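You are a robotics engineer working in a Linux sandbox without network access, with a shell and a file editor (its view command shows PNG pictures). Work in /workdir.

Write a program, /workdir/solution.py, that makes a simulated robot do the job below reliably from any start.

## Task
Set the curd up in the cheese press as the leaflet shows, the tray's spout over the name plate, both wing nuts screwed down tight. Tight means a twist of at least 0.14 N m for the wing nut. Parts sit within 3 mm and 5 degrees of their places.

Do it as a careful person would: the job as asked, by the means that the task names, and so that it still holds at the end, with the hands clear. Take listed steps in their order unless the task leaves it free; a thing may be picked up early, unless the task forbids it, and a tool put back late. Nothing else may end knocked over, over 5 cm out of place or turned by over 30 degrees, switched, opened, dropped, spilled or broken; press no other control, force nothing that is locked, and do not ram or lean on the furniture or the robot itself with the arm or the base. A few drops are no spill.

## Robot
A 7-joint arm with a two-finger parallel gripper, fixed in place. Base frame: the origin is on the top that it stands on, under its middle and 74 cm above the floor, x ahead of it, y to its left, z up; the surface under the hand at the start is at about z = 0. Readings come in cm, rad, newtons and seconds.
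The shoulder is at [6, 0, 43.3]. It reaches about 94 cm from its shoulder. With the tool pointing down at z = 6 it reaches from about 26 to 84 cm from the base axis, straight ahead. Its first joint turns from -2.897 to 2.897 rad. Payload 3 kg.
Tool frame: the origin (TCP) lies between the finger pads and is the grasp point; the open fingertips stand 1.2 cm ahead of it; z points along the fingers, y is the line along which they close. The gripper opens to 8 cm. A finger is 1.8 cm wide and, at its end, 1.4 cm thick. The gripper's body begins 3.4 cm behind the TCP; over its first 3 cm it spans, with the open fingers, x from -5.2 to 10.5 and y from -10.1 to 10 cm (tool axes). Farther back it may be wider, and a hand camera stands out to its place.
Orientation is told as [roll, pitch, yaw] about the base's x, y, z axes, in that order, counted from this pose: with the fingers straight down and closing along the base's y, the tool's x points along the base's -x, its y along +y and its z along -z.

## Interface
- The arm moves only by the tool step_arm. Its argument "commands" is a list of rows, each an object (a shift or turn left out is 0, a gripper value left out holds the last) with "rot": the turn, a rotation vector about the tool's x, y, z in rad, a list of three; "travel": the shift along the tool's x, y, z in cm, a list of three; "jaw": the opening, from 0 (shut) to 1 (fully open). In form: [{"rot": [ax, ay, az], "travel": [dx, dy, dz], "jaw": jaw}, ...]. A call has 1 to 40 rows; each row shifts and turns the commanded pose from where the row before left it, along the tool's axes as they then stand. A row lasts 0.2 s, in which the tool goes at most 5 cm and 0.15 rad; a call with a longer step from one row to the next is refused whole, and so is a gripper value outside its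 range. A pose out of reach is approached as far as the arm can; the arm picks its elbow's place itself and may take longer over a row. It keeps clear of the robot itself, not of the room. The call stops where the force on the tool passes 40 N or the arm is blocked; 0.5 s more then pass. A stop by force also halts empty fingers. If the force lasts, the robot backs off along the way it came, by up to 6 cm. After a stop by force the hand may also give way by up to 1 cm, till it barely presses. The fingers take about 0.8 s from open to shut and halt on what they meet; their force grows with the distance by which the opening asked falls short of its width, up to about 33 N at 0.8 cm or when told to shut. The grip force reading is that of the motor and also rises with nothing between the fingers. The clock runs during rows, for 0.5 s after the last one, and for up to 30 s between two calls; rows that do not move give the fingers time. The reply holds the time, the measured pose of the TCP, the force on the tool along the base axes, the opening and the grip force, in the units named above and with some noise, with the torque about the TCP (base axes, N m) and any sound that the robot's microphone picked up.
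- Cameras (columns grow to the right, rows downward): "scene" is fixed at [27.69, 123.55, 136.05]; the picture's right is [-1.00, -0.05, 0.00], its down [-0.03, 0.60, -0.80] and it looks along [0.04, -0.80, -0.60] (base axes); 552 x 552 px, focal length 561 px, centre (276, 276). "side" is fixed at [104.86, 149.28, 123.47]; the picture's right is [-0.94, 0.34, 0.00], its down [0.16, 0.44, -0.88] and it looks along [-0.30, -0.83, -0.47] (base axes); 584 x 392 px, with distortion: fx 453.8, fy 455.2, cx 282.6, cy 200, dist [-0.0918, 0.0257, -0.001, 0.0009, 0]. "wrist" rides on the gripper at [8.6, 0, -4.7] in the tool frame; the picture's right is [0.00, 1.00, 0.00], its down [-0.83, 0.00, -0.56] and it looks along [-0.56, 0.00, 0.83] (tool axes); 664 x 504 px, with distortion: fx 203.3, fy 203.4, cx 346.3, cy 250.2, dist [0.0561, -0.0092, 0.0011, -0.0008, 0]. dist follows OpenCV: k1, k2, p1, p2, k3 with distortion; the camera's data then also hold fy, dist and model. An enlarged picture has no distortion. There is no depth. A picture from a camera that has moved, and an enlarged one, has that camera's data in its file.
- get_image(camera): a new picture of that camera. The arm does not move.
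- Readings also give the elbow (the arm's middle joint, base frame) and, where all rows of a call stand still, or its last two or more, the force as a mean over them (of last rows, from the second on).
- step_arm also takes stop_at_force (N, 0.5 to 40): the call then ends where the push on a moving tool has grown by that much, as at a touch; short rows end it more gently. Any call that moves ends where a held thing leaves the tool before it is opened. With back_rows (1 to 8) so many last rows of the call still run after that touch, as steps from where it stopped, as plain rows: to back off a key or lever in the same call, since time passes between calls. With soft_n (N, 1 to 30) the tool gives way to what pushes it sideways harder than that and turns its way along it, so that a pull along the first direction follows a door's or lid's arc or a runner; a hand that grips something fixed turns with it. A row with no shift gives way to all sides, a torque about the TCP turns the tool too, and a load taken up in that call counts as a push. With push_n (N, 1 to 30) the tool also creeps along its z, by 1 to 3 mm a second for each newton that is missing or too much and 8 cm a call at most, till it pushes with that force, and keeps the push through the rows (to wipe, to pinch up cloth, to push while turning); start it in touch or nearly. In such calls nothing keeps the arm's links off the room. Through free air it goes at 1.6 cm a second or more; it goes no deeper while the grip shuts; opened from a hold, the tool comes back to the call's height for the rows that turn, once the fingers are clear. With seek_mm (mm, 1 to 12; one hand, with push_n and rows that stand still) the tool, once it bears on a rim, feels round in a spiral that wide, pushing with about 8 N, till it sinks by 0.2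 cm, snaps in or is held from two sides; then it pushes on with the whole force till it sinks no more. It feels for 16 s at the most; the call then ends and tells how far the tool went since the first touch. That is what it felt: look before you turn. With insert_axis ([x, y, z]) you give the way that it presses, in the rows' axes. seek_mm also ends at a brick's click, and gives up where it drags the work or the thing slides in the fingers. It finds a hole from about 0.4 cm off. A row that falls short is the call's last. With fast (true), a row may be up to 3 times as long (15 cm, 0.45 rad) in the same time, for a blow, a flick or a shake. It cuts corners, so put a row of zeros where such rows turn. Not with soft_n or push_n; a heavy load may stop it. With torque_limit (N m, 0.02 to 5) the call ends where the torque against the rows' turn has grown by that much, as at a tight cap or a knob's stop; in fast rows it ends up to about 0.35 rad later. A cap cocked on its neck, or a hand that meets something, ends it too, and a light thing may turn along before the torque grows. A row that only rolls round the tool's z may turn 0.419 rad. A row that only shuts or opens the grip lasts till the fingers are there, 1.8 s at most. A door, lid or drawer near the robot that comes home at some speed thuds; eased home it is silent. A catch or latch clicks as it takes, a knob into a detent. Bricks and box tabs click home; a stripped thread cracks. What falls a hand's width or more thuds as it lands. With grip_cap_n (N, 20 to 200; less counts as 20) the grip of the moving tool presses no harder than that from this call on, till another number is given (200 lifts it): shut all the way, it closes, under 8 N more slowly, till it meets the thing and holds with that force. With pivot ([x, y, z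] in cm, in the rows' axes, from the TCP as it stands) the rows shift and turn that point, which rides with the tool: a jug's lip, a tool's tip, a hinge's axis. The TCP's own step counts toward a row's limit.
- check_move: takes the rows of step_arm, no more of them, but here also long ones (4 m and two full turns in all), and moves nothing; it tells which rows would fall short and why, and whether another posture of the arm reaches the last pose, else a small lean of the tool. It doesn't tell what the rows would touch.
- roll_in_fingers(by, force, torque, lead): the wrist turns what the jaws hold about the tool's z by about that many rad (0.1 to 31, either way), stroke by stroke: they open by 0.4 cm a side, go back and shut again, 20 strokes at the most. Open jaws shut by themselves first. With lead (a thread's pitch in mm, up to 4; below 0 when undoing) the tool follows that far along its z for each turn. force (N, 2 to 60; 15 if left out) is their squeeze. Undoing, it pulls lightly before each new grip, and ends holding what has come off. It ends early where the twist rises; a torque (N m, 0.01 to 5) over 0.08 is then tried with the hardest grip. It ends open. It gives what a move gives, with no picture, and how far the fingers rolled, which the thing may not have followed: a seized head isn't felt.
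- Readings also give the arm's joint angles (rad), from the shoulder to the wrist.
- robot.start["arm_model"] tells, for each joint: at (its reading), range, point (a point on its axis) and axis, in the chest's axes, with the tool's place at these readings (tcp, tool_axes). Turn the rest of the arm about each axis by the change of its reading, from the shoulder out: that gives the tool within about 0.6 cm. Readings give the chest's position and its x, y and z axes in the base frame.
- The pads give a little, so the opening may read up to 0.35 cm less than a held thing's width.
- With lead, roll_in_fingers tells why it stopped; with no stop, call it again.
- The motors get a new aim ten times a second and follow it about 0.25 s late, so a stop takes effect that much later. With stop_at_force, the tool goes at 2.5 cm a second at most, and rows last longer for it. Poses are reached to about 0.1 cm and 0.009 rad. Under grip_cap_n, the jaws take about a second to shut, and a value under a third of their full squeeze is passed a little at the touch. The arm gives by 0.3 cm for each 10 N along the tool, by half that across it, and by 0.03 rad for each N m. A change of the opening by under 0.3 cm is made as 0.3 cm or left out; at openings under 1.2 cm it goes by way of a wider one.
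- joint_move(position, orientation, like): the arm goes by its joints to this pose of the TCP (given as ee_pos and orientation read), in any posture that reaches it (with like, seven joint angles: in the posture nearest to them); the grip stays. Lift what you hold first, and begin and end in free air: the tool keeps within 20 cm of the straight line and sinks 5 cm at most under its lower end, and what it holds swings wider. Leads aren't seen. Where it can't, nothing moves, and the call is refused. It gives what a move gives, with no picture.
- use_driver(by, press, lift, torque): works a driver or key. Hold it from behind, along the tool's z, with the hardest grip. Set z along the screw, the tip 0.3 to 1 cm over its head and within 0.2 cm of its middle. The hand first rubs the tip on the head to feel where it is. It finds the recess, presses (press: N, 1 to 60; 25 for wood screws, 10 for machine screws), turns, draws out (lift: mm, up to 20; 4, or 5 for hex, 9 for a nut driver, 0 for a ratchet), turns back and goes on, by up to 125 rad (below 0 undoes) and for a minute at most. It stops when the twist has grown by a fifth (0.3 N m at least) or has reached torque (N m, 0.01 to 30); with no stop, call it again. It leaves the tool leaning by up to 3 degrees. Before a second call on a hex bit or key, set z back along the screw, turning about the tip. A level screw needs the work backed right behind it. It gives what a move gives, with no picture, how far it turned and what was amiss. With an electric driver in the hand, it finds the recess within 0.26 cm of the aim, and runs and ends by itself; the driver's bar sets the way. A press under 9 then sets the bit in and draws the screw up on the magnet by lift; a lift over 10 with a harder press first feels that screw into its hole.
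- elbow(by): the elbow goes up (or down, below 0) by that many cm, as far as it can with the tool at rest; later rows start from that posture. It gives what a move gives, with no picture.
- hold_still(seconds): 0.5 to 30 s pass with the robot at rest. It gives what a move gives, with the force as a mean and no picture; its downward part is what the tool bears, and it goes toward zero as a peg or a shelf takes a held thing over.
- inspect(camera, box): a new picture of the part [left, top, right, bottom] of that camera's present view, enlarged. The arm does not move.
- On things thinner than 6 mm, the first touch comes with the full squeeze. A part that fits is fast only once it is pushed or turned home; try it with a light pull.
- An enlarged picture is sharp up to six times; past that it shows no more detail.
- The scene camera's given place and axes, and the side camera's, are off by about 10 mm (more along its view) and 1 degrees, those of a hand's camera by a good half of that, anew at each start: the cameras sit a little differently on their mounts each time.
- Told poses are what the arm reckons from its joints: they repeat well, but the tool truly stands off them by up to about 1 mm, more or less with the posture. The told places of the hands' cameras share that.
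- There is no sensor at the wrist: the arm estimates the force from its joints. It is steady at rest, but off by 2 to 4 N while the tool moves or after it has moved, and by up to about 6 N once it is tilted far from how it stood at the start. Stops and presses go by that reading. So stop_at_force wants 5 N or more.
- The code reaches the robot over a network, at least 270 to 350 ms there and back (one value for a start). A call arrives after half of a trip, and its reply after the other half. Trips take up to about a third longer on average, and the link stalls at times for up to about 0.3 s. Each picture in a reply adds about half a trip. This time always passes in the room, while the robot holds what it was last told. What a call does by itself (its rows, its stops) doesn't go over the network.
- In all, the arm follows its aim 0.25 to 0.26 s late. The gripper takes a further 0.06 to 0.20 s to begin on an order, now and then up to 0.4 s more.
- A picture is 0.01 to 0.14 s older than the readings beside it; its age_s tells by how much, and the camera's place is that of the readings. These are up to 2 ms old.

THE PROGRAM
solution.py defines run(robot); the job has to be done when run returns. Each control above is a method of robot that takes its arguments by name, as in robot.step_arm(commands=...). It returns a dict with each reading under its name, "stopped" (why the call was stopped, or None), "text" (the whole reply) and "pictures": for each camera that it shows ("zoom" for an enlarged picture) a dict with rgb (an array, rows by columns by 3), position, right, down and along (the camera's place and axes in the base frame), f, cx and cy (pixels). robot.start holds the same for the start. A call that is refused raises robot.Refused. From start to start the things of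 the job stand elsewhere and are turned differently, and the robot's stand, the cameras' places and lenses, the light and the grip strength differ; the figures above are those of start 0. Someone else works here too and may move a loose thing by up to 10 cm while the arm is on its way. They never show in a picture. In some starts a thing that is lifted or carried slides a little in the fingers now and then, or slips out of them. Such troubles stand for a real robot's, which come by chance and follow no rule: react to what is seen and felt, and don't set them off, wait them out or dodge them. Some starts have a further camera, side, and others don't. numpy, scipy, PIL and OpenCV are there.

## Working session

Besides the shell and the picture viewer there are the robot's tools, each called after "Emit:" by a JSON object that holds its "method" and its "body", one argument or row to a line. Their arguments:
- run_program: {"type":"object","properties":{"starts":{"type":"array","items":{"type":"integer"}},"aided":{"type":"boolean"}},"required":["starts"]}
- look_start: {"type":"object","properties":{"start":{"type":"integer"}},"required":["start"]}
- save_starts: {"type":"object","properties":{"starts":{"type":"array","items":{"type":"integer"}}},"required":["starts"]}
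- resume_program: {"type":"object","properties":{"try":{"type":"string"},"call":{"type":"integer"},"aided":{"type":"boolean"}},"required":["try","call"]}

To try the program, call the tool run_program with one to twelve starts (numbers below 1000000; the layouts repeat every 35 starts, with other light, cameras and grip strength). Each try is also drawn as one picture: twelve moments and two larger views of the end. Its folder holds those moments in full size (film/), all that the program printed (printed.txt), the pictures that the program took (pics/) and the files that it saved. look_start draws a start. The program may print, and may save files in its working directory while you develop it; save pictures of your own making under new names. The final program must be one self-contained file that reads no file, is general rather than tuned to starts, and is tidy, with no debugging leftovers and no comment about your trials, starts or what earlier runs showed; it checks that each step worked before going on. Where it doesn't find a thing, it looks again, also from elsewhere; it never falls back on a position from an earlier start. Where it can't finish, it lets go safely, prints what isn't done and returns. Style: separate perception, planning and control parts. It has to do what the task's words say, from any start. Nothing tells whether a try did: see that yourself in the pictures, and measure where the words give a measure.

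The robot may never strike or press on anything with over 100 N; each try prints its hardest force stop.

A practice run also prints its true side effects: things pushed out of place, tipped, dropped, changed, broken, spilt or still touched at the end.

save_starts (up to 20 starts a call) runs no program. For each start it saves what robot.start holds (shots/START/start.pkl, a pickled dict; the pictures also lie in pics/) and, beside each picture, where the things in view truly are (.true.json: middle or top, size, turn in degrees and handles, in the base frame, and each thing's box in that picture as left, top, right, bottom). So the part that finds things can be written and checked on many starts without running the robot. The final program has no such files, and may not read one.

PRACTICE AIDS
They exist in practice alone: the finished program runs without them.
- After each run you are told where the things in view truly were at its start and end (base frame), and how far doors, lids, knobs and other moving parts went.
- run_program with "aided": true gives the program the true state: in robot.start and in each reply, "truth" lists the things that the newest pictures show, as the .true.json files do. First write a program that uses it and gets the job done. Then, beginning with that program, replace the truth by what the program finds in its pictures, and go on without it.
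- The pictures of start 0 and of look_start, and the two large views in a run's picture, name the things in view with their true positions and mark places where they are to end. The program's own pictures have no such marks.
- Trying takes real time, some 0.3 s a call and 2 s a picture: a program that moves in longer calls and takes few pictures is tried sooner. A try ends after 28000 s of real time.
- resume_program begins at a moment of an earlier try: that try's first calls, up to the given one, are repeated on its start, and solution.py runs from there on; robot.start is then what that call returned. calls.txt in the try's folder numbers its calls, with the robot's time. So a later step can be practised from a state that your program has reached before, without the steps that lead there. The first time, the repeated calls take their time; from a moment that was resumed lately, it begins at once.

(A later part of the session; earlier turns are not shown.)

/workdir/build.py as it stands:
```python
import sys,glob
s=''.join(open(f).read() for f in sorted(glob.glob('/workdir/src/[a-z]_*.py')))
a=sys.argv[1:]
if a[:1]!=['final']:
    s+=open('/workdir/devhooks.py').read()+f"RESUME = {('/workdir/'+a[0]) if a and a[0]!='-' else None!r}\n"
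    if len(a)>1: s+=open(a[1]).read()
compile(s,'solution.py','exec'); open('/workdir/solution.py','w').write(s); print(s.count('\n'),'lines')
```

```bash
cd /workdir && ls && wc -l src/* devhooks.py build.py && cat src/a_geometry.py src/b_shapes.py src/b_z_kinds.py
```

```text
__pycache__
ba.py
build.py
cal1.pkl
cal1.py
cal2.py
cal3.pkl
cal3.py
col.pkl
dev.py
devhooks.py
dv.py
ed.py
gt.py
kin_test.py
meas1.py
meas2.py
meas3.py
meas4.py
meas5.py
mont.py
mounts.pkl
pics
runs
shots
show.py
solution.py
src
start0
summ.py
t1.py
t10.py
t11.py
t12.py
t2.py
t3.py
t4.py
t5.py
t6.py
t7.py
t8.py
t9.py
tri_f.py
truth.py
worlds.pkl
xl.py
xl2.py
xl3.py
   340 src/a_geometry.py
   151 src/b_shapes.py
   162 src/b_z_kinds.py
   203 src/c_view.py
   377 src/d_search.py
   140 src/e_arm.py
   324 src/f_plan.py
   271 src/g_control.py
   204 src/h_job.py
    61 src/i_run.py
   121 devhooks.py
     7 build.py
  2361 total
"""Sets the curd up in the cheese press as the leaflet shows.

Lengths are in cm and angles in rad. The file has five parts: geometry, the shapes
of the things, perception, planning and control.
"""
import collections
import copy
import dataclasses
import functools
import itertools

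import cv2
import numpy as np
from scipy import ndimage
from scipy.spatial import ConvexHull
from scipy.spatial.transform import Rotation

# ======================================================================================
# Geometry
# ======================================================================================

X, Y, Z = np.eye(3)
DEG = np.pi / 180
FINGERS_DOWN = np.diag([-1.0, 1.0, -1.0])


def unit(v):
    v = np.asarray(v, float)
    return v / np.maximum(np.linalg.norm(v, axis=-1, keepdims=True), 1e-12)


def turn(rotvec):
    return cv2.Rodrigues(np.asarray(rotvec, float))[0]


def rotvec(matrix):
    return Rotation.from_matrix(matrix).as_rotvec()


def angle(a, b):
    return float(np.arctan2(np.linalg.norm(np.cross(a, b)), np.dot(a, b)))


def swing(a, b):
    """The smallest rotation that takes direction a to direction b."""
    axis = np.cross(a, b)
    if np.linalg.norm(axis) < 1e-9:
        axis = np.cross(a, X if abs(a[0]) < 0.9 else Y)
    return turn(unit(axis) * angle(a, b))


def tool_axes(yaw, tilt=0.0):
    """Fingers down, turned by yaw, then tilted about the line along which they close.

    A positive tilt raises the hand's camera.
    """
    return turn(Z * yaw) @ FINGERS_DOWN @ turn(Y * tilt)


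def yaws(count, whole=2 * np.pi):
    return np.array([turn(Z * whole * k / count) for k in range(count)])


class Pose:
    def __init__(self, p=(0.0, 0.0, 0.0), R=None):
        self.p = np.array(p, float)
        self.R = np.eye(3) if R is None else np.array(R, float)

    def __matmul__(self, other):
        return Pose(self.p + self.R @ other.p, self.R @ other.R)

    def __call__(self, points):
        return np.asarray(points, float) @ self.R.T + self.p

    def local(self, points):
        return (np.asarray(points, float) - self.p) @ self.R

    def inv(self):
        return Pose(-self.p @ self.R, self.R.T)

    def shifted(self, by):
        return Pose(self.p + by, self.R)

    def nudged(self, twist):
        """Shifted by twist[:3] and turned about its own origin by twist[3:] (outer axes)."""
        return Pose(self.p + twist[:3], turn(twist[3:]) @ self.R)

    def twist_from(self, other):
        return np.r_[self.p - other.p, rotvec(self.R @ other.R.T)]

    def towards(self, other, share):
        return self.nudged(share * other.twist_from(self))

    @property
    def axis(self):
        return self.R[:, 2]


class Tube:
    """An upright cylinder, with a bore if one is given."""

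    def __init__(self, radius, bottom, top, bore=0.0, at=(0.0, 0.0)):
        self.radius, self.bottom, self.top, self.bore = radius, bottom, top, bore
        self.at = np.array(at, float)
        a = np.linspace(0, 2 * np.pi, 24, endpoint=False)
        rim = self.at + radius * np.c_[np.cos(a), np.sin(a)]
        self.corners = np.vstack([np.c_[rim, np.full(len(a), z)] for z in (bottom, top)])

    def distance(self, points):
        r = np.linalg.norm(points[..., :2] - self.at, axis=-1)
        side = np.maximum(r - self.radius, self.bore - r) if self.bore else r - self.radius
        end = np.maximum(points[..., 2] - self.top, self.bottom - points[..., 2])
        outside = np.hypot(np.maximum(side, 0), np.maximum(end, 0))
        return outside + np.minimum(np.maximum(side, end), 0)

    def entry(self, points, ray, skin):
        """How many lengths of each ray lie between its point and the solid under its skin."""
        dz = np.where(np.abs(ray[:, 2]) < 1e-9, 1e-9, ray[:, 2])
        t0, t1 = (self.bottom + skin - points[:, 2]) / dz, (self.top - skin - points[:, 2]) / dz
        enter, leave = self._crossing(points, ray, self.radius - skin)
        enter = np.maximum(np.maximum(enter, np.minimum(t0, t1)), 0)
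        leave = np.minimum(leave, np.maximum(t0, t1))
        if self.bore:
            bore_in, bore_out = self._crossing(points, ray, self.bore + skin)
            enter = np.where((bore_in <= enter) & (enter < bore_out), bore_out, enter)
        return np.where(enter < leave, enter, np.inf)

    def _crossing(self, points, ray, radius):
        q = points[:, :2] - self.at
        a = (ray[:, :2] ** 2).sum(1) + 1e-12
        b = (q * ray[:, :2]).sum(1)
        root = np.sqrt(np.maximum(b * b - a * ((q ** 2).sum(1) - radius ** 2), 0))
        return (-b - root) / a, (-b + root) / a


class Hull:
    """The convex body spanned by some corners."""

    def __init__(self, corners):
        self.corners = np.array(corners, float)
        self.planes = np.unique(ConvexHull(self.corners).equations.round(6), axis=0)

    def distance(self, points):
        return (points @ self.planes[:, :3].T + self.planes[:, 3]).max(-1)

    def entry(self, points, ray, skin):
        height = points @ self.planes[:, :3].T + self.planes[:, 3] + skin
        rate = ray @ self.planes[:, :3].T
        rate = np.where(np.abs(rate) < 1e-9, 1e-9, rate)
        t = -height / rate
        enter = np.maximum(np.where(rate < 0, t, 0).max(1), 0)
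        return np.where(enter < np.where(rate > 0, t, np.inf).min(1), enter, np.inf)


def box(xs, ys, zs):
    return Hull(list(itertools.product(xs, ys, zs)))


def loop(corners):
    return list(zip(corners, list(corners[1:]) + [corners[0]]))


def rectangle(half_x, half_y, z):
    return loop([(-half_x, -half_y, z), (half_x, -half_y, z),
                 (half_x, half_y, z), (-half_x, half_y, z)])


def surface_points(solids, spacing):
    points = []
    for solid in solids:
        hull = ConvexHull(solid.corners)
        for a, b, c in hull.points[hull.simplices]:
            n = int(np.ceil(max(np.linalg.norm(e) for e in (b - a, c - b, a - c)) / spacing))
            i, j = np.triu_indices(n + 1)
            points.append(a + np.outer(i / n, b - a) + np.outer(1 - j / n, c - a))
    points = np.vstack(points)
    points = points[np.unique((points / spacing).round(), axis=0, return_index=True)[1]]
    return np.vstack([points] + [solid.corners for solid in solids])


class Shape:
    """A thing's solid pieces, and the edges by which a picture shows it.

    lines are pairs of ends; rings are (radius, z, x, y); walls are upright cylinders
    (radius, bottom, top, x, y), whose outline depends on where they are seen from.
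    A coil has no steady edges, and is known by the outline of its colour alone.
    """

    def __init__(self, solids, lines=(), rings=(), walls=(), step=0.2, coil=False):
        self.solids, self.step, self.coil = solids, step, coil
        points, tangents = [np.zeros((0, 3))], [np.zeros((0, 3))]
        for a, b in np.array(lines, float).reshape(-1, 2, 3):
            shares = self._shares(np.linalg.norm(b - a))
            points.append(a + shares[:, None] * (b - a))
            tangents.append(np.tile(unit(b - a), (len(shares), 1)))
        for radius, z, x, y in rings:
            a = 2 * np.pi * self._shares(2 * np.pi * radius, least=12)
            points.append(np.c_[x + radius * np.cos(a), y + radius * np.sin(a), z + 0 * a])
            tangents.append(np.c_[-np.sin(a), np.cos(a), 0 * a])
        self.points, self.tangents = np.vstack(points), np.vstack(tangents)
        self.walls = np.array([(x, y, bottom + share * (top - bottom), radius, side)
                               for radius, bottom, top, x, y in walls for side in (-1, 1)
                               for share in self._shares(top - bottom)]).reshape(-1, 5)
        self.corners = np.vstack([s.corners for s in solids])
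        self.middle = (self.corners.min(0) + self.corners.max(0)) / 2
        self.reach = np.linalg.norm(self.corners - self.middle, axis=1).max()

    def _shares(self, length, least=1):
        count = max(least, int(round(length / self.step)))
        return (np.arange(count) + 0.5) / count

    def distance(self, points):
        return np.min([s.distance(points) for s in self.solids], axis=0)

    def entry(self, points, rays, skin=0.015):
        return np.min([s.entry(points, rays, skin) for s in self.solids], axis=0)

    def filling(self):
        """Points spread through the solids."""
        low, high = self.corners.min(0), self.corners.max(0)
        points = np.random.default_rng(0).uniform(low, high, (2000, 3))
        return points[self.distance(points) < -0.08][:40]

    def skin(self):
        """Points spread over the solids."""
        return surface_points(self.solids, 0.8)

    def edges(self, eyes, every=1):
        """For each eye: points along the edges, their directions, and which of them it sees."""
        walls, count = self.walls[::every], len(eyes)
        toward = eyes[:, None, :2] - walls[:, :2]
        a = np.arctan2(toward[..., 1], toward[..., 0]) + walls[:, 4] * np.arccos(np.minimum(
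            walls[:, 3] / np.maximum(np.linalg.norm(toward, axis=-1), 1e-6), 1))
        outline = walls[:, :3] + walls[:, 3:4] * np.stack([np.cos(a), np.sin(a), 0 * a], -1)
        points = np.concatenate([np.tile(self.points[::every], (count, 1, 1)), outline], 1)
        tangents = np.vstack([self.tangents[::every], np.tile(Z, (len(walls), 1))])
        flat, rays = points.reshape(-1, 3), (eyes[:, None] - points).reshape(-1, 3)
        seen = self.entry(flat, rays) > 1
        if self.coil:
            seen &= self.entry(flat, -rays) > 1
        return points, tangents, seen.reshape(count, -1)


class Body:
    """A shape at a pose."""

    def __init__(self, shape, pose):
        self.shape, self.pose = shape, pose

    @property
    def middle(self):
        return self.pose(self.shape.middle)

    def distance(self, points):
        return self.shape.distance(self.pose.local(points))

    def hides(self, points, eye, skin=-0.03):
        points = self.pose.local(points)
        return self.shape.entry(points, self.pose.local(eye) - points, skin) < 1

    @property
    def corners(self):
        return self.pose(self.shape.corners)

    def placed(self, pose):
        body = copy.copy(self)
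        body.pose = pose
        return body

    def turned(self, rotation):
        """The body turned about its middle (outer axes)."""
        R = rotation @ self.pose.R
        return self.placed(Pose(self.middle - R @ self.shape.middle, R))


class Relief:
    """How high things stand over the table, as a grid round a centre."""

    CELL, HALF = 0.125, (480, 420)

    def __init__(self, centre):
        self.centre = centre
        self.heights = np.zeros((2 * self.HALF[0], 2 * self.HALF[1]), np.float32)

    def with_bodies(self, bodies, heights=0.0):
        relief = Relief(self.centre)
        np.maximum(self.heights, heights, out=relief.heights)
        for body in bodies:
            for solid in body.shape.solids:
                corners = body.pose(solid.corners)
                cells = self.cells(corners)
                low, high = np.maximum(cells.min(0) - 1, 0), cells.max(0) + 2
                window = relief.heights[low[0]:high[0], low[1]:high[1]]
                above = self.places(np.argwhere(np.ones(window.shape)) + low, 60.0)
                down = np.tile(-body.pose.R[2], (len(above), 1))
                top = 60.0 - solid.entry(body.pose.local(above), down, 0.0)
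                np.maximum(window, top.reshape(window.shape), out=window)
        return relief

    def cells(self, points):
        cells = self.centre.local(points)[..., :2] / self.CELL + self.HALF
        return np.clip(cells, 0, np.array(self.heights.shape) - 1).astype(np.int32)

    def places(self, cells, z):
        local = (cells + 0.5 - self.HALF) * self.CELL
        return self.centre(np.concatenate([local, np.full_like(local[..., :1], z)], -1))

    def under(self, points):
        cells = self.cells(points)
        return self.heights[cells[..., 0], cells[..., 1]]

    def landing(self, origin, ray, over):
        """Where a downward ray first comes within over of the top."""
        points = origin + np.arange(4, 150, 0.2)[:, None] * ray
        return points[np.argmax(points[:, 2] - over <= self.under(points))]

    def widened(self):
        """(margin, heights) with everything grown sideways by rising margins."""
        levels, heights = [(0.0, self.heights)], self.heights
        for step in range(1, 13):
            kernel = cv2.MORPH_RECT if step % 2 else cv2.MORPH_CROSS
            heights = cv2.dilate(heights, cv2.getStructuringElement(kernel, (3, 3)))
            if step in (1, 2, 4, 7, 12):
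                levels.append((step * self.CELL, heights))
        return levels

    def gaps(self, points):
        """For sets of points, the least height over each widened top."""
        index = self.cells(points) @ np.array([self.heights.shape[1], 1], np.int32)
        return [(points[..., 2] - heights.take(index)).min(-1) for _, heights in self.widened]

    def clearance(self, points):
        """How far sets of points keep from everything. Room underneath counts double."""
        margins = [margin for margin, _ in self.widened]
        least = [np.maximum(margin, 2 * gap)
                 for margin, gap in zip([-np.inf] + margins, self.gaps(points))]
        return np.minimum(np.min(least, axis=0), margins[-1])

# ======================================================================================
# The shapes of the things. A part's origin is the middle of its underside, z its axis.
# The press's origin is on the table under its middle, x toward a post, the name plate
# at -y.
# ======================================================================================

SIDES = (-1, 1)
BOARD_TOP, BED_TOP, RAIL_TOP = 1.2, 3.6, 2.0
POST_X, POST_RADIUS, POST_TOP, THREAD_FOOT = 8.5, 0.395, 18.3, 15.4
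THREAD_PITCH_MM = 1.25


def round_part(radius, height, bore=0.0, mouth=0.0, step=0.1):
    rings = [(r, z, 0, 0) for r in (radius, mouth) if r for z in (0, height)]
    return Shape([Tube(radius, 0, height, bore)], rings=rings,
                 walls=[(radius, 0, height, 0, 0)], step=step)


def tray_shape():
    out, inner, high, gap, lip, end, low = 5.0, 4.72, 2.2, 0.9, 1.15, 7.4, 1.3
    solids = [box((-out, out), (-out, out), (0, 0.3)), box((-out, out), (inner, out), (0, high)),
              Tube(4.2, 0, 0.6, 3.8), box((-lip, lip), (-end, -out), (0, 0.3))]
    lines = [((-lip, -end, 0.3), (lip, -end, 0.3))]
    for s in SIDES:
        solids += [box((s * inner, s * out), (-out, out), (0, high)),
                   box((s * gap, s * out), (-out, -inner), (0, high)),
                   box((s * gap, s * lip), (-end, -out), (0, low))]
        lines += [((s * w, -out, low), (s * w, -end, low)) for w in (gap, lip)]
        for w in (out, inner):
            lines += [((0, w, high), (s * w, w, high)), ((s * w, w, high), (s * w, -w, high)),
                      ((s * w, -w, high), (s * gap, -w, high))]
    return Shape(solids, lines, [(3.8, 0.6, 0, 0), (4.2, 0.6, 0, 0)], step=0.25)


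def crossbar_shape():
    half, high, boss = 1.2, 1.4, 1.4
    solids = [box((-7.6, 7.6), (-half, half), (0.05, high - 0.05))]
    solids += [Tube(boss, 0, high, 0.46, (s * POST_X, 0)) for s in SIDES]
    lines = [((-7.6, s * half, z), (7.6, s * half, z)) for s in SIDES for z in (0.07, high - 0.07)]
    rings = [(r, z, s * POST_X, 0) for s in SIDES for r in (boss, 0.54) for z in (0, high)]
    return Shape(solids, lines, rings, [(boss, 0, high, s * POST_X, 0) for s in SIDES])


def wing_nut_shape():
    radius, high, half = 0.825, 1.2, 0.178
    wing = [(0.7, 0.2), (1.5, 0.5), (2.1, 1.4), (2.0, 2.1), (1.3, 2.1), (0.7, 1.25)]
    solids, lines = [Tube(radius, 0, high, 0.42)], []
    for s in SIDES:
        solids.append(Hull([(s * x, t * half, z) for x, z in wing for t in SIDES]))
        lines += [((s * a[0], t * half, a[1]), (s * b[0], t * half, b[1]))
                  for a, b in zip(wing, wing[1:]) for t in SIDES]
        lines += [((s * x, -half, z), (s * x, half, z)) for x, z in wing[1:5]]
    rings = [(r, z, 0, 0) for r in (radius, 0.48) for z in (0, high)]
    return Shape(solids, lines, rings, [(radius, 0, high, 0, 0)], step=0.08)


def press_shape():
    out, inner, rim = 5.7, 5.07, 4.11
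    solids = [box((-11, 11), (-6.5, 6.5), (BOARD_TOP, BED_TOP - 0.1))]
    for s in SIDES:
        solids += [box((-out, out), (s * inner, s * out), (BED_TOP - 0.1, rim - 0.1)),
                   box((s * inner, s * out), (-out, out), (BED_TOP - 0.1, rim - 0.1)),
                   Tube(POST_RADIUS, BED_TOP, POST_TOP - 0.1, at=(s * POST_X, 0)),
                   Tube(0.95, BED_TOP, BED_TOP + 0.8, at=(s * POST_X, 0))]
    lines = (rectangle(out, out, rim) + rectangle(5.27, 5.27, rim) + rectangle(out, out, BED_TOP)
             + rectangle(inner, inner, BED_TOP) + rectangle(10.92, 6.42, BED_TOP - 0.08))
    walls = [(POST_RADIUS, BED_TOP + 1.2, POST_TOP - 0.2, s * POST_X, 0) for s in SIDES]
    rings = [(POST_RADIUS, THREAD_FOOT, s * POST_X, 0) for s in SIDES]
    return Shape(solids, lines, rings, walls, step=0.3)


def board_shape():
    solids = [box((-34, 34), (-18, 14), (0, BOARD_TOP)),
              box((14.5, 26.5), (0, 2), (BOARD_TOP, RAIL_TOP))]
    solids += [Tube(0.36, BOARD_TOP, 2.5, at=(x, 9)) for x in (16, 22)]
    corners = [(-33.95, -17.95), (33.95, -17.95), (33.95, 13.95), (-33.95, 13.95)]
    return Shape(solids, loop([(x, y, BOARD_TOP) for x, y in corners]), step=1.0)


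def leaflet_shape():
    """A card that leans back from its foot, the middle of which is the origin."""
    face = [(-21, 0, 0), (21, 0, 0), (21, 9.6, 26.5), (-21, 9.6, 26.5)]
    return Shape([Hull(face + [(-21, 19.3, 0), (21, 19.3, 0)])], loop(face), step=1.0)


TRAY = tray_shape()
CURD = Shape([Tube(2.9, 0.3, 4.5), Tube(2.6, 0, 4.8)], walls=[(2.9, 0.3, 4.5, 0, 0)],
             rings=[(2.9, 0.3, 0, 0), (2.9, 4.5, 0, 0), (2.59, 4.8, 0, 0)])
MOULD = round_part(3.695, 6.6, bore=3.22, mouth=3.35, step=0.25)
FOLLOWER = Shape([Tube(3.08, 0.17, 1.0), Tube(2.9, 0, 1.0), Tube(0.8, 1.0, 3.1)],
                 rings=[(3.08, 0.17, 0, 0), (3.08, 1.0, 0, 0), (0.8, 1.0, 0, 0), (0.6, 3.2, 0, 0)],
                 walls=[(3.08, 0.17, 1.0, 0, 0), (0.8, 1.0, 3.0, 0, 0)], step=0.15)
BLOCK = round_part(1.895, 2.8, bore=0.86, mouth=0.93)
CROSSBAR = crossbar_shape()
SPRING = Shape([Tube(0.79, 0.1, 2.7), Tube(0.68, 0, 2.8)], walls=[(0.79, 0.2, 2.6, 0, 0)],
               rings=[(0.79, 0.07, 0, 0), (0.79, 2.73, 0, 0)], step=0.08, coil=True)
WASHER = round_part(1.2, 0.5, bore=0.44, mouth=0.53, step=0.08)
WING_NUT = wing_nut_shape()
PRESS = press_shape()
POST_TIP = Shape([Tube(POST_RADIUS, -4.5, -0.13)], rings=[(0.27, 0, 0, 0)],
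                 walls=[(POST_RADIUS, -4.5, -0.2, 0, 0)], step=0.06)
BOARD = board_shape()
LEAFLET = leaflet_shape()
ROBOT_STAND = Shape([box((-30, 14.7), (-13.1, 21.7), (6.4, 10)), Tube(8.5, 10, 50, at=(6, 0))])

FINGERTIP_Z, FULL_OPENING = 1.2, 8.0


def finger_solids(opening):
    solids = []
    for s in SIDES:
        y = s * opening / 2
        pad = [(x, y + s * d, z) for d in (0, 1.4) for w, z in ((0.89, -0.47), (0.89, 0.95),
                                                                 (0.65, FINGERTIP_Z))
               for x in (-w, w)]
        shank = [(x, y + s * d, z) for w, ds, z in ((0.89, (0.8, 1.4), -0.45),
                                                    (1.05, (1.9, 2.6), -2.3))
                 for x in (-w, w) for d in ds]
        root = box((-1.05, 1.05), (y + s * 1.2, y + s * 2.6), (-3.5, -2.3))
        solids += [Hull(pad), Hull(shank), root]
    return solids


def hand_solids():
    lens = Pose([8.85, 0, -6.35], turn(Y * -34 * DEG))
    return [Hull([(x, y, z) for w, z in ((1.9, -3.4), (2.4, -10.5))
                  for x in (-w, w) for y in (-10.2, 10.2)]),
            box((-5.25, -2.0), (-1.75, 1.75), (-8.1, -4.4)),
            Hull(lens(list(itertools.product((-1.25, 1.25), repeat=3)))),
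            Hull([(x, y, z + d) for x, z in ((2.5, -10), (8, -7))
                  for y in (-0.6, 0.6) for d in (-0.7, 0.7)]),
            Tube(3.3, -10.5, -8.8), Tube(4.6, -27, -10.3),
            box((-2.5, 2.5), (-10, 10), (-15.5, -10.5))]


@functools.lru_cache(maxsize=None)
def hand_shape(opening):
    return Shape(finger_solids(opening) + hand_solids()[:2])


def open_fingers_shape(sides):
    """The edges that the hand's camera sees of the fully open fingers."""
    edges = [((0.849, 0.963, -0.38), (0.839, 0.968, 0.95)), ((0.8, 0.823, -0.489), (-0.9, 0.821, -0.49)),
             ((0.847, 1.461, -0.39), (0.832, 1.457, 0.95)), ((0.695, 0.15, 1.178), (0.72, 1.25, 1.174)),
             ((-0.935, 0.1, -0.434), (-0.941, 0.72, -0.447)), ((0.826, 0.1, -0.439), (0.834, 0.75, -0.447)),
             ((-0.951, 0.855, -0.565), (-1.056, 1.574, -1.809)),
             ((0.848, 1.566, -0.444), (1.004, 2.231, -1.683)),
             ((0.865, 0.851, -0.56), (0.953, 1.588, -1.807))]
    cores = [box((-0.7, 0.7), (s * 4.1, s * 5.3), (-0.3, 1.0)) for s in sides]
    return Shape(cores, [(np.array(e) + 4 * Y) * (1, s, 1) for e in edges for s in sides], step=0.06)


def attitudes(*sets):
    """Rotations from sets of (headings, over how many degrees, tilt about x)."""
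    return np.vstack([yaws(count, whole * DEG) @ turn(X * tilt * DEG)
                      for count, whole, tilt in sets])


@dataclasses.dataclass(eq=False)
class Grip:
    """A way to hold a part: the tool's pose on it, the width held and a cost to rank it by.

    A final grip will do for setting the part into the press; others only for laying it anew.
    """
    tool: Pose
    width: float
    cost: float
    final: bool

    @property
    def opening(self):
        return min(self.width + 1.3, FULL_OPENING)

    @property
    def release(self):
        return min(self.width + 1.0, FULL_OPENING)


def grips(point, heading, width, tilts, depths, cost=0.0, final=True, roll=0):
    """Grips that have a point of the part between the pads, depths ahead of the TCP."""
    return [Grip(Pose(np.array(point) - depth * R[:, 2], R), width,
                 cost + 0.5 * (tilt * DEG) ** 2 + 1.2 * (depth - 0.3) ** 2, final)
            for tilt in tilts for depth in depths
            for R in [tool_axes(heading * DEG, tilt * DEG) @ turn(X * roll * DEG)]]


@dataclasses.dataclass(eq=False)
class Kind:
    """What is known of a sort of part.

    colours: (mean, spread) of log red over green, log blue over green and log brightness,
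        all against the grey board.
    attitudes: how it may lie.
    seat: the height of its underside in the finished press.
    entry: the height at which its guide begins.
    circles: radii by which it shows where its colour does not.
    turns: how many times a turn about its axis gives the same shape; 0 if it is round.
    reversible: its two ends are alike.
    usual_lean: how far (degrees) from upright it is likely to be found.
    settles: the lean (degrees) at which it may be let go on the board.
    drop: how far over its seat it may be let go.
    squeeze: how far under its width the jaws may be told to close.
    """
    name: str
    shape: Shape
    colours: list
    attitudes: np.ndarray
    grips: list
    seat: float
    entry: float
    circles: tuple = ()
    turns: int = 0
    reversible: bool = True
    usual_lean: float = 135.0
    settles: float = 0.0
    drop: float = 0.0
    squeeze: float = FULL_OPENING


class Part(Body):
    def __init__(self, kind, pose):
        super().__init__(kind.shape, pose)
        self.kind = kind


UPRIGHT, LYING = (1, 360, 0), (16, 180, 90)
LEANING = (UPRIGHT, (8, 360, 11), (12, 360, 22))
ALL_TILTS = range(-90, 91, 15)
STEEL = ((0.03, 0.03, 0.1), (0.09, 0.09, 0.7))
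YELLOW = [((0.2, -0.8, 0.1), (0.13, 0.3, 0.7))]
GREEN = [((-0.27, -0.14, 0.0), (0.11, 0.12, 0.6))]
PAPER = [((0.05, -0.03, 0.65), (0.06, 0.07, 0.35))]


def tray_grips():
    wall = 4.86
    places = [(x, wall, 0) for x in (0, -2.4, 2.4)] + [(x, -wall, 0) for x in (-2.6, 2.6)]
    places += [(s * wall, y, 90) for s in SIDES for y in (0, -3.2, 3.2)]
    return [grip for x, y, heading in places for flip in (0, 180)
            for grip in grips((x, y, 1.5), heading + flip, 0.27, (-20, -10, 0, 10, 20),
                              (0.55, 0.75), 0.1 * min(abs(x), abs(y)))]


def crossbar_grips():
    square = [grip for x in (0, 1.5, 3, -1.5, -3)
              for grip in grips((x, 0, 0.8), 0, 2.4, (-10, 0, 10, 20), (0.4, 0.65, 0.9),
                                0.1 * x ** 2)]
    outer = [grip for x in (2, 3.5, 5, 6, -2, -3.5, -5, -6)
             for grip in grips((x, 0, 0.8), 0, 2.4, (-25, 0, 30, 45), (0.45, 0.7), 0.1 * x ** 2,
                               final=False)]
    askew = [grip for roll in (-24, -12, 12, 24) for x in (0, 2, -2)
             for grip in grips((x, 0, 0.7), 0, 2.65, (0,), (0.5, 0.7, 0.9), abs(roll) / 30,
                               final=False, roll=roll)]
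    return square + outer + askew


def wing_nut_grips():
    by_wings = [grip for skew in (0, -7, 7)
                for grip in grips((0, 0, 1.55), 90 + skew, 4.2, range(-165, 166, 5),
                                  (0.25, 0.45, 0.65), abs(skew) / 30, final=False)]
    return grips((0, 0, 0.7), 0, 1.65, (-10, 0, 10), (0.7, 0.85)) + by_wings


TRAY_KIND = Kind(
    "tray", TRAY, [STEEL], attitudes((72, 360, 0)), tray_grips(),
    seat=3.6, entry=4.11, circles=(3.8, 4.2), turns=1, reversible=False)
CURD_KIND = Kind(
    "curd", CURD, [((0.06, -0.12, 0.7), (0.05, 0.06, 0.3))], attitudes(*LEANING, LYING),
    grips((0, 0, 3.0), 0, 5.8, ALL_TILTS, (0.3,))
    + grips((0, 0, 3.6), 0, 5.8, ALL_TILTS, (0.3,), 0.2),
    seat=3.9, entry=4.2, usual_lean=40, settles=15, squeeze=0.25)
MOULD_KIND = Kind(
    "mould", MOULD, [((0.05, -0.01, 0.5), (0.07, 0.06, 0.35))], attitudes(*LEANING, LYING),
    grips((0, 0, 5.0), 0, 7.39, ALL_TILTS, (0.3,))
    + grips((0, 0, 5.7), 0, 7.39, ALL_TILTS, (0.3,), 0.2),
    seat=3.9, entry=8.7, usual_lean=40, settles=15)
FOLLOWER_KIND = Kind(
    "follower", FOLLOWER, [((0.27, -0.31, 0.12), (0.07, 0.08, 0.3))],
    attitudes(*LEANING, (16, 360, 137)),
    grips((0, 0, 2.1), 0, 1.6, range(-30, 31, 10), (0.4, 0.6, 0.8))
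    + grips((0, 0, 0.55), 0, 6.16, range(-180, 180, 15), (0.0, 0.6), 0.5, final=False),
    seat=8.7, entry=10.5, reversible=False, usual_lean=40, settles=60, drop=0.5)
BLOCK_KIND = Kind(
    "block", BLOCK, [((0.27, -0.14, -0.5), (0.07, 0.08, 0.3))], attitudes(*LEANING, LYING),
    grips((0, 0, 1.9), 0, 3.79, ALL_TILTS, (0.3, 0.6))
    + grips((0, 0, 1.4), 0, 3.79, ALL_TILTS, (0.3,), 0.1),
    seat=9.7, entry=11.9, settles=20, drop=1.0)
CROSSBAR_KIND = Kind(
    "crossbar", CROSSBAR,
    [((-0.27, -0.12, -0.1), (0.1, 0.08, 0.4)), ((-0.06, -0.02, 0.55), (0.05, 0.06, 0.25))],
    attitudes((60, 180, 0), (120, 360, 28)), crossbar_grips(),
    seat=12.5, entry=POST_TOP, turns=2, settles=20)
SPRING_KIND = Kind(
    "spring", SPRING, [((0.95, -0.17, -0.6), (0.3, 0.15, 0.6))], attitudes(UPRIGHT, LYING),
    grips((0, 0, 1.9), 0, 1.6, ALL_TILTS, (0.3, 0.55, 0.75))
    + grips((0, 0, 1.4), 0, 1.6, ALL_TILTS, (0.3, 0.55, 0.75), 0.1),
    seat=13.9, entry=POST_TOP, settles=12, drop=1.0)
WASHER_KIND = Kind(
    "washer", WASHER, [STEEL], attitudes(UPRIGHT),
    grips((0, 0, 0.25), 0, 2.4, (-10, 0, 10), (0.45, 0.65, 0.85, 1.05)),
    seat=16.7, entry=POST_TOP, circles=(0.5, 1.2), drop=0.5)
NUT_KIND = Kind(
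    "wing nut", WING_NUT, [((0.28, -0.85, -0.35), (0.1, 0.22, 0.6))],
    attitudes((12, 180, 0), (12, 180, 180), (24, 360, 90), (24, 360, 65), (24, 360, 115)),
    wing_nut_grips(),
    seat=POST_TOP - 0.2, entry=POST_TOP, turns=2, reversible=False, settles=24)

Step = collections.namedtuple("Step", "kind side")
LEAFLET_STEPS = (
    [Step(kind, 0) for kind in (TRAY_KIND, CURD_KIND, MOULD_KIND, FOLLOWER_KIND, BLOCK_KIND,
                                CROSSBAR_KIND)]
    + [Step(kind, side) for kind in (SPRING_KIND, WASHER_KIND, NUT_KIND) for side in SIDES])
```

```bash
cd /workdir && cat src/c_view.py src/e_arm.py
```

```text
# ======================================================================================
# Perception: pictures, and shapes fitted to their edges
# ======================================================================================

CAMERA_IN_TOOL = Pose([8.57, 0.0, -4.63], turn(Y * -34.2 * DEG) @ turn(Z * 90 * DEG))


class View:
    """A picture of the hand's camera without distortion, and where that camera stood."""

    def __init__(self, picture, tcp, opening, mount=CAMERA_IN_TOOL):
        self.f = np.array([picture["f"], picture.get("fy", picture["f"])], float)
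        self.centre = np.array([picture["cx"], picture["cy"]], float) - 0.5
        self.rgb = np.ascontiguousarray(picture["rgb"])
        if "dist" in picture:
            lens = np.array([[self.f[0], 0, self.centre[0]], [0, self.f[1], self.centre[1]],
                             [0, 0, 1]])
            self.rgb = cv2.undistort(self.rgb, lens, np.array(picture["dist"], float))
        self.size = np.array(self.rgb.shape[1::-1])
        u, _, vt = np.linalg.svd(np.array([picture[k] for k in ("right", "down", "along")]).T)
        self.tool = Pose(tcp, u @ vt @ CAMERA_IN_TOOL.R.T)
        self.eye = self.tool @ mount
        self.screens = [Body(hand_shape(round(opening, 1)), self.tool)]
        self.grey = np.zeros(3)

    def project(self, points):
        q = self.eye.local(points)
        return self.centre + self.f * q[..., :2] / np.maximum(q[..., 2:], 1e-3)

    def ray(self, pixels):
        q = (np.asarray(pixels, float) - self.centre) / self.f
        return unit(np.concatenate([q, np.ones_like(q[..., :1])], -1) @ self.eye.R.T)

    def on_level(self, pixels, z):
        ray = self.ray(pixels)
        return self.eye.p + ray * ((z - self.eye.p[2]) / np.minimum(ray[..., 2], -1e-3))[..., None]

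    def inside(self, pixels, border=3):
        return ((pixels >= border) & (pixels <= self.size - 1 - border)).all(-1)

    def shows(self, points, screens=()):
        """Which of the points lie in the picture with nothing in front of them."""
        shown = self.inside(self.project(points))
        for screen in [*self.screens, *screens]:
            if shown.any():
                shown[shown] = ~screen.hides(points[shown], self.eye.p)
        return shown

    def pixels_per_cm(self, point):
        return self.f[0] / max(self.eye.local(point)[2], 1.0)

    @functools.lru_cache(maxsize=8)
    def logs(self, sigma):
        """The logarithms of red, green and blue, blurred."""
        return cv2.log(cv2.GaussianBlur(self.rgb.astype(np.float32), (0, 0), sigma) + 10.0)

    def grid(self, step):
        return np.dstack(np.meshgrid(*[np.arange(0.0, n, step) for n in self.size]))

    def balance(self, board, screens, otherwise):
        """Takes the colour of the grey board as neutral."""
        points = self.on_level(self.grid(14).reshape(-1, 2), BOARD_TOP)
        points = points[board.distance(points - 0.3 * Z) < -0.25]
        points = points[self.shows(points, screens)]
        self.grey = otherwise
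        if len(points) > 80:
            self.grey = np.median(sample(self.logs(1.0), self.project(points)[None])[0], axis=0)

    def tint(self, colours, pixels):
        """How like the colours the picture is at some pixels, from 0 to 1."""
        logs = sample(self.logs(1.0), pixels) - self.grey
        features = logs @ np.array([[1, 0, 1 / 3], [-1, -1, 1 / 3], [0, 1, 1 / 3]])
        return np.max([np.exp(-0.5 * (((features - mean) / spread) ** 2).sum(-1))
                       for mean, spread in colours], axis=0).astype(np.float32)

    @functools.lru_cache(maxsize=8)
    def coil_outline(self, sigma, radius):
        """What is red, with gaps up to twice the radius filled in."""
        logs = self.logs(1.0)
        clear = (logs[..., 0] - logs[..., 1] < 0.5) | (logs[..., 0] + logs[..., 2] < 2 * logs[..., 1] + 0.2)
        clear = cv2.medianBlur(clear.astype(np.uint8), 3)
        near = cv2.distanceTransform(clear, cv2.DIST_L2, cv2.DIST_MASK_PRECISE) <= radius
        filled = cv2.distanceTransform(near.astype(np.uint8), cv2.DIST_L2,
                                       cv2.DIST_MASK_PRECISE) > radius
        return cv2.GaussianBlur(0.7 * filled.astype(np.float32), (0, 0), sigma)

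    def strips(self, body, pixels, sigma):
        """The picture at some pixels, with colour boosted against light and shade."""
        sigma = max(1.0, round(sigma * 2) / 2)
        if body.shape.coil:
            radius = 3 * round(self.pixels_per_cm(body.middle) / 4)
            return np.dstack([sample(self.coil_outline(sigma, radius), pixels)] * 3)
        logs = sample(self.logs(sigma), pixels)
        return 1.6 * logs - logs.mean(-1, keepdims=True)


def sample(image, pixels):
    pixels = np.asarray(pixels, np.float32)
    return cv2.remap(image, pixels[..., 0], pixels[..., 1], cv2.INTER_LINEAR,
                     borderMode=cv2.BORDER_REPLICATE)


def nearest_edges(view, body, pixels, normals, span):
    """Seeks an edge within span pixels along each normal: (offset, trust from 0 to 1)."""
    pitch = max(0.7, span / 8)
    sigma, aside = max(1.0, 0.8 * pitch), max(2.0, 1.3 * pitch)
    count = int(np.ceil(span / pitch)) + 2
    offsets = pitch * np.arange(-count, count + 1)
    across = pixels[:, None] + offsets[None, :, None] * normals[:, None]
    along = (normals[:, ::-1] * (-1, 1))[:, None] * aside
    strips = [view.strips(body, across + k * along, sigma) for k in (-1, 0, 1)]
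    profile = sum(strips) / 3
    slope = np.linalg.norm(profile[:, 2:] - profile[:, :-2], axis=-1) * sigma / pitch
    skew = np.linalg.norm(strips[2] - strips[0], axis=-1)[:, 2:-2] * sigma / aside
    left, mid, right = slope[:, :-2], slope[:, 1:-1], slope[:, 2:]
    offsets = offsets[2:-2]
    trust = mid ** 2 / (mid ** 2 + 0.035 ** 2) / (1 + (skew / (0.45 * mid + 1e-6)) ** 4)
    trust *= (mid >= left) & (mid > right)
    best = (trust * mid ** 0.3 * np.exp(-0.5 * (offsets / (0.7 * span)) ** 2)).argmax(1)
    pick = np.arange(len(pixels)), best
    bend = np.minimum(left[pick] - 2 * mid[pick] + right[pick], -1e-9)
    fine = np.clip(0.5 * (left[pick] - right[pick]) / bend, -0.5, 0.5)
    return offsets[best] + pitch * fine, trust[pick]


class Match:
    """A body's edge points, paired with the edges found within span (cm) of them in a view."""

    def __init__(self, view, body, span, screens=()):
        (points,), tangents, (seen,) = body.shape.edges(body.pose.local([view.eye.p]))
        points, tangents = points[seen], tangents[seen]
        pixels = view.project(body.pose(points))
        ahead = view.project(body.pose(points + 0.01 * tangents)) - pixels
        self.view, self.scale = view, view.pixels_per_cm(body.middle)
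        seen = np.zeros(len(points), bool)
        cells = (pixels / (0.8 * body.shape.step * self.scale)).round() @ (1, 1e4)
        seen[np.unique(cells, return_index=True)[1]] = True
        seen &= np.linalg.norm(ahead, axis=1) > 0.002 * self.scale
        self.facing = seen.sum()
        seen &= view.shows(body.pose(points), screens)
        self.points, self.normals = points[seen], unit(ahead[seen])[:, ::-1] * (-1, 1)
        self.span = max(2.0, span * self.scale)
        self.offset = self.trust = np.zeros(0)
        if seen.any():
            self.offset, self.trust = nearest_edges(view, body, pixels[seen], self.normals,
                                                    self.span)
        self.targets = pixels[seen] + self.offset[:, None] * self.normals

    def equations(self, pose, middle):
        """Normal equations for the twist about middle that brings the points to their edges."""
        view, world = self.view, pose(self.points)
        q = view.eye.local(world)
        miss = ((view.project(world) - self.targets) * self.normals).sum(1)
        g = self.normals * view.f / q[:, 2:]
        g = np.c_[g, -(g * q[:, :2]).sum(1) / q[:, 2]] @ view.eye.R.T
        J = np.c_[g, np.cross(world - middle, g)]
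        spread = max(0.6, self.span / 3)
        weight = self.trust / (1 + (miss / spread) ** 2) ** 2 / spread ** 2 * min(1, 40 / len(q))
        return J.T @ (weight[:, None] * J), J.T @ (weight * miss)


def slack(across, up, tilt, yaw):
    """How far a fit may be expected to move a body: cm, cm, degrees, degrees."""
    return slack_along(np.eye(3), (across, across, up), (tilt, tilt, yaw))


def slack_along(axes, shifts, turns):
    """The same along and about any three axes, as the stiffness that holds a fit back."""
    frame = np.kron(np.eye(2), axes)
    return frame @ np.diag(np.r_[shifts, np.multiply(turns, DEG)] ** -2.0) @ frame.T


def fit(body, views, spans, leeway, screens=()):
    """The body moved, within leeway, till its edges lie on those that the views show."""
    pivot = Pose(body.shape.middle)
    anchor = pose = body.pose @ pivot
    for span in spans:
        matches = [Match(view, body.placed(pose @ pivot.inv()), span, screens) for view in views]
        for _ in range(3):
            H, b = leeway, leeway @ pose.twist_from(anchor)
            for match in matches:
                if len(match.points) > 3:
                    h, g = match.equations(pose @ pivot.inv(), pose.p)
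                    H, b = H + h, b + g
            pose = pose.nudged(-np.linalg.solve(H, b))
    return body.placed(pose @ pivot.inv())


def support(body, views, screens=(), least_shown=0.7):
    """The share of the body's visible edges that the views bear out.

    It counts against the body if less than least_shown of its edges are visible at all.
    """
    matches = [Match(view, body, 0.08, screens) for view in views]
    found = sum((m.trust * np.exp(-0.5 * (m.offset / (0.5 * m.span)) ** 2)).sum() for m in matches)
    return found / max(sum(len(m.trust) for m in matches),
                       least_shown * np.mean([m.facing for m in matches]), 10)


def narrowing(span):
    """Spans for a fit that begins with edges up to span away."""
    return [s for s in span * 0.55 ** np.arange(8) if s > 0.06] + [0.05, 0.05]


# ======================================================================================
# Planning: what the arm reaches and which way it goes
# ======================================================================================

FLANGE_BACK, WRIST_OFFSET, LINK_RADIUS = 20.7, 8.8, 6.2
WRIST_SPAN, FULL_STRETCH = (27.0, 69.0), 71.3


def spin(axes, angles):
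    """Rotation matrices about one axis for many angles."""
    k = np.cross(np.eye(3), axes)
    return (np.eye(3) + np.sin(angles)[:, None, None] * k
            + (1 - np.cos(angles))[:, None, None] * (k @ k))


class Kinematics:
    def __init__(self, start):
        model = start["arm_model"]
        chest = Pose(start["chest position"], np.array(start["chest axes"]).T)
        self.zero = np.array(model["at"])
        self.low, self.high = np.array(model["range"]).T
        self.points = chest(model["point"])
        self.axes = unit(np.array(model["axis"]) @ chest.R.T)
        self.tool = chest @ Pose(model["tcp"], np.array(model["tool_axes"]).T)
        self.shoulder = self.points[0]

    def forward(self, joints):
        """For rows of joint angles: joint points, joint axes, tool places and tool axes."""
        R, t = np.tile(np.eye(3), (len(joints), 1, 1)), np.zeros((len(joints), 3))
        points, axes = [], []
        for i, (point, axis) in enumerate(zip(self.points, self.axes)):
            points.append(R @ point + t)
            axes.append(R @ axis)
            R = R @ spin(axis, joints[:, i] - self.zero[i])
            t = points[-1] - R @ point
        return np.stack(points, 1), np.stack(axes, 1), R @ self.tool.p + t, R @ self.tool.R

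    def polar(self, pose):
        """A tool pose as azimuth, radius, height, roll and two angles of lean."""
        x, y = pose.p[:2] - self.shoulder[:2]
        azimuth = np.arctan2(y, x)
        relative = turn(-Z * azimuth) @ pose.R @ FINGERS_DOWN
        lean = swing(Z, relative[:, 2])
        roll = (rotvec(lean.T @ relative)[2] + 135 * DEG) % (2 * np.pi) - 135 * DEG
        return np.r_[azimuth, np.hypot(x, y), pose.p[2], roll, rotvec(lean)[:2]]

    def from_polar(self, polar):
        azimuth, radius, height, roll = polar[:4]
        radial = turn(Z * azimuth)
        return Pose(np.r_[self.shoulder[:2] + radius * radial[:2, 0], height],
                    radial @ turn(np.r_[polar[4:], 0]) @ turn(Z * roll) @ FINGERS_DOWN)

    def wrist_span(self, pose):
        """How far from the shoulder the wrist stands, with the elbow up."""
        flange = pose.p - FLANGE_BACK * pose.axis - self.shoulder
        inward = -unit(np.r_[flange[:2], 0]) - 0.3 * Z * (pose.axis[:2] @ unit(flange[:2]))
        return np.linalg.norm(flange + WRIST_OFFSET * unit(inward - pose.axis * (inward @ pose.axis)))

    def within_span(self, pose, least, most):
        """The pose, moved toward or away from the shoulder till the arm reaches it."""
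        outward = unit(np.r_[pose.p[:2] - self.shoulder[:2], 0])
        for _ in range(60):
            span = self.wrist_span(pose)
            if least <= span <= most:
                break
            pose = pose.shifted(outward * (0.4 if span < least else -0.4))
        return pose

    def solve(self, poses):
        """Joint angles with the elbow as high as the limits allow, and each one's strain.

        The strain is 0 for an easy pose, about 1 for an awkward one, infinite out of reach.
        """
        places, frames = np.array([p.p for p in poses]), np.array([p.R for p in poses])
        polar = np.array([self.polar(p) for p in poses])
        joints = np.tile([0, 0.3, 0, 2.1, 0, 0.75, 0], (len(poses), 1))
        joints[:, 0], joints[:, 6] = polar[:, 0], -polar[:, 3]
        scale = np.r_[np.ones(3), np.full(3, 25.0)]
        for step in range(30):
            joints = np.clip(joints, self.low + 0.03, self.high - 0.03)
            points, axes, tcp, R = self.forward(joints)
            miss = scale * np.c_[places - tcp, rotvec(frames @ R.transpose(0, 2, 1))]
            J = (scale * np.concatenate([np.cross(axes, tcp[:, None] - points), axes], 2))
            inverse = J @ np.linalg.inv(J.transpose(0, 2, 1) @ J + 2.0 * np.eye(6))
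            wish = self._crowding(joints) * -1.5
            wish[:, 2] -= 0.3 * joints[:, 2]
            wish *= step < 22
            change = wish + np.einsum("nij,nj->ni", inverse, miss - np.einsum("nij,ni->nj", J, wish))
            joints = joints + change / np.maximum(1, np.abs(change).max(1, keepdims=True) / 0.4)
        strain = (np.abs(joints[:, 2] * np.sin(joints[:, 1])) + 0.3 * np.abs(joints[:, 2])
                  + 6 * (self._crowding(joints) ** 2).sum(1)
                  + 3 * np.maximum(joints[:, 3] - 2.8, 0) + 2 * np.maximum(1.0 - joints[:, 3], 0))
        strain[(np.linalg.norm(miss, axis=1) > 0.15) | (joints[:, 3] < 0.68)] = np.inf
        return joints, strain

    def _crowding(self, joints):
        crowding = (np.maximum(joints - (self.high - 0.45), 0)
                    + np.minimum(joints - (self.low + 0.45), 0))
        crowding[:, 3] = 0
        return crowding

    def link_balls(self, joints):
        """Centres of balls, LINK_RADIUS wide, that cover the forearm and wrist."""
        points, axes, _, _ = self.forward(joints)
        elbow, wrist, side = points[:, 3], points[:, 5], axes[:, 5]
        balls = [wrist + s * (elbow - wrist) + d * side
                 for s in (0, 0.15, 0.3, 0.5, 0.75, 1) for d in (0, 6.5 * (s < 0.6))]
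        return np.stack(balls, 1)


def straight(start, end, step=1.0, turn_step=0.1):
    """Poses along the straight way from start (left out) to end."""
    twist = end.twist_from(start)
    count = int(np.ceil(max(np.linalg.norm(twist[:3]) / step,
                            np.linalg.norm(twist[3:]) / turn_step, 1e-6)))
    return [start.nudged(twist * (i + 1) / count) for i in range(count)]


def arched(kinematics, start, end, height, step=3.5, turn_step=0.12):
    """Poses that rise from start to a height, go round the shoulder and sink to end."""
    rise = start.shifted(Z * max(0.0, height - start.p[2]))
    sink = end.shifted(Z * max(0.0, height - end.p[2]))
    a, b = kinematics.polar(rise), kinematics.polar(sink)
    count = int(np.ceil(max(np.linalg.norm((b - a)[:3] * (max(a[1], b[1]), 1, 1)) / step,
                            (abs((b - a)[[0, 3]].sum()) + np.linalg.norm((b - a)[4:])) / turn_step,
                            1e-6)))
    poses = (straight(start, rise, step)
             + [kinematics.from_polar(a + (b - a) * (i + 1) / count) for i in range(count)]
             + straight(sink, end, step))
    spans = kinematics.wrist_span(start), kinematics.wrist_span(end)
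    limited = []
    for pose in poses[:-1]:
        room = [0.3 * np.linalg.norm(pose.p - p.p) for p in (start, end)]
        least = min(WRIST_SPAN[0], spans[0] + room[0], spans[1] + room[1])
        most = max(WRIST_SPAN[1], spans[0] - room[0], spans[1] - room[1])
        limited.append(kinematics.within_span(pose, least - 0.1, most + 0.1))
    return limited + [end]
```

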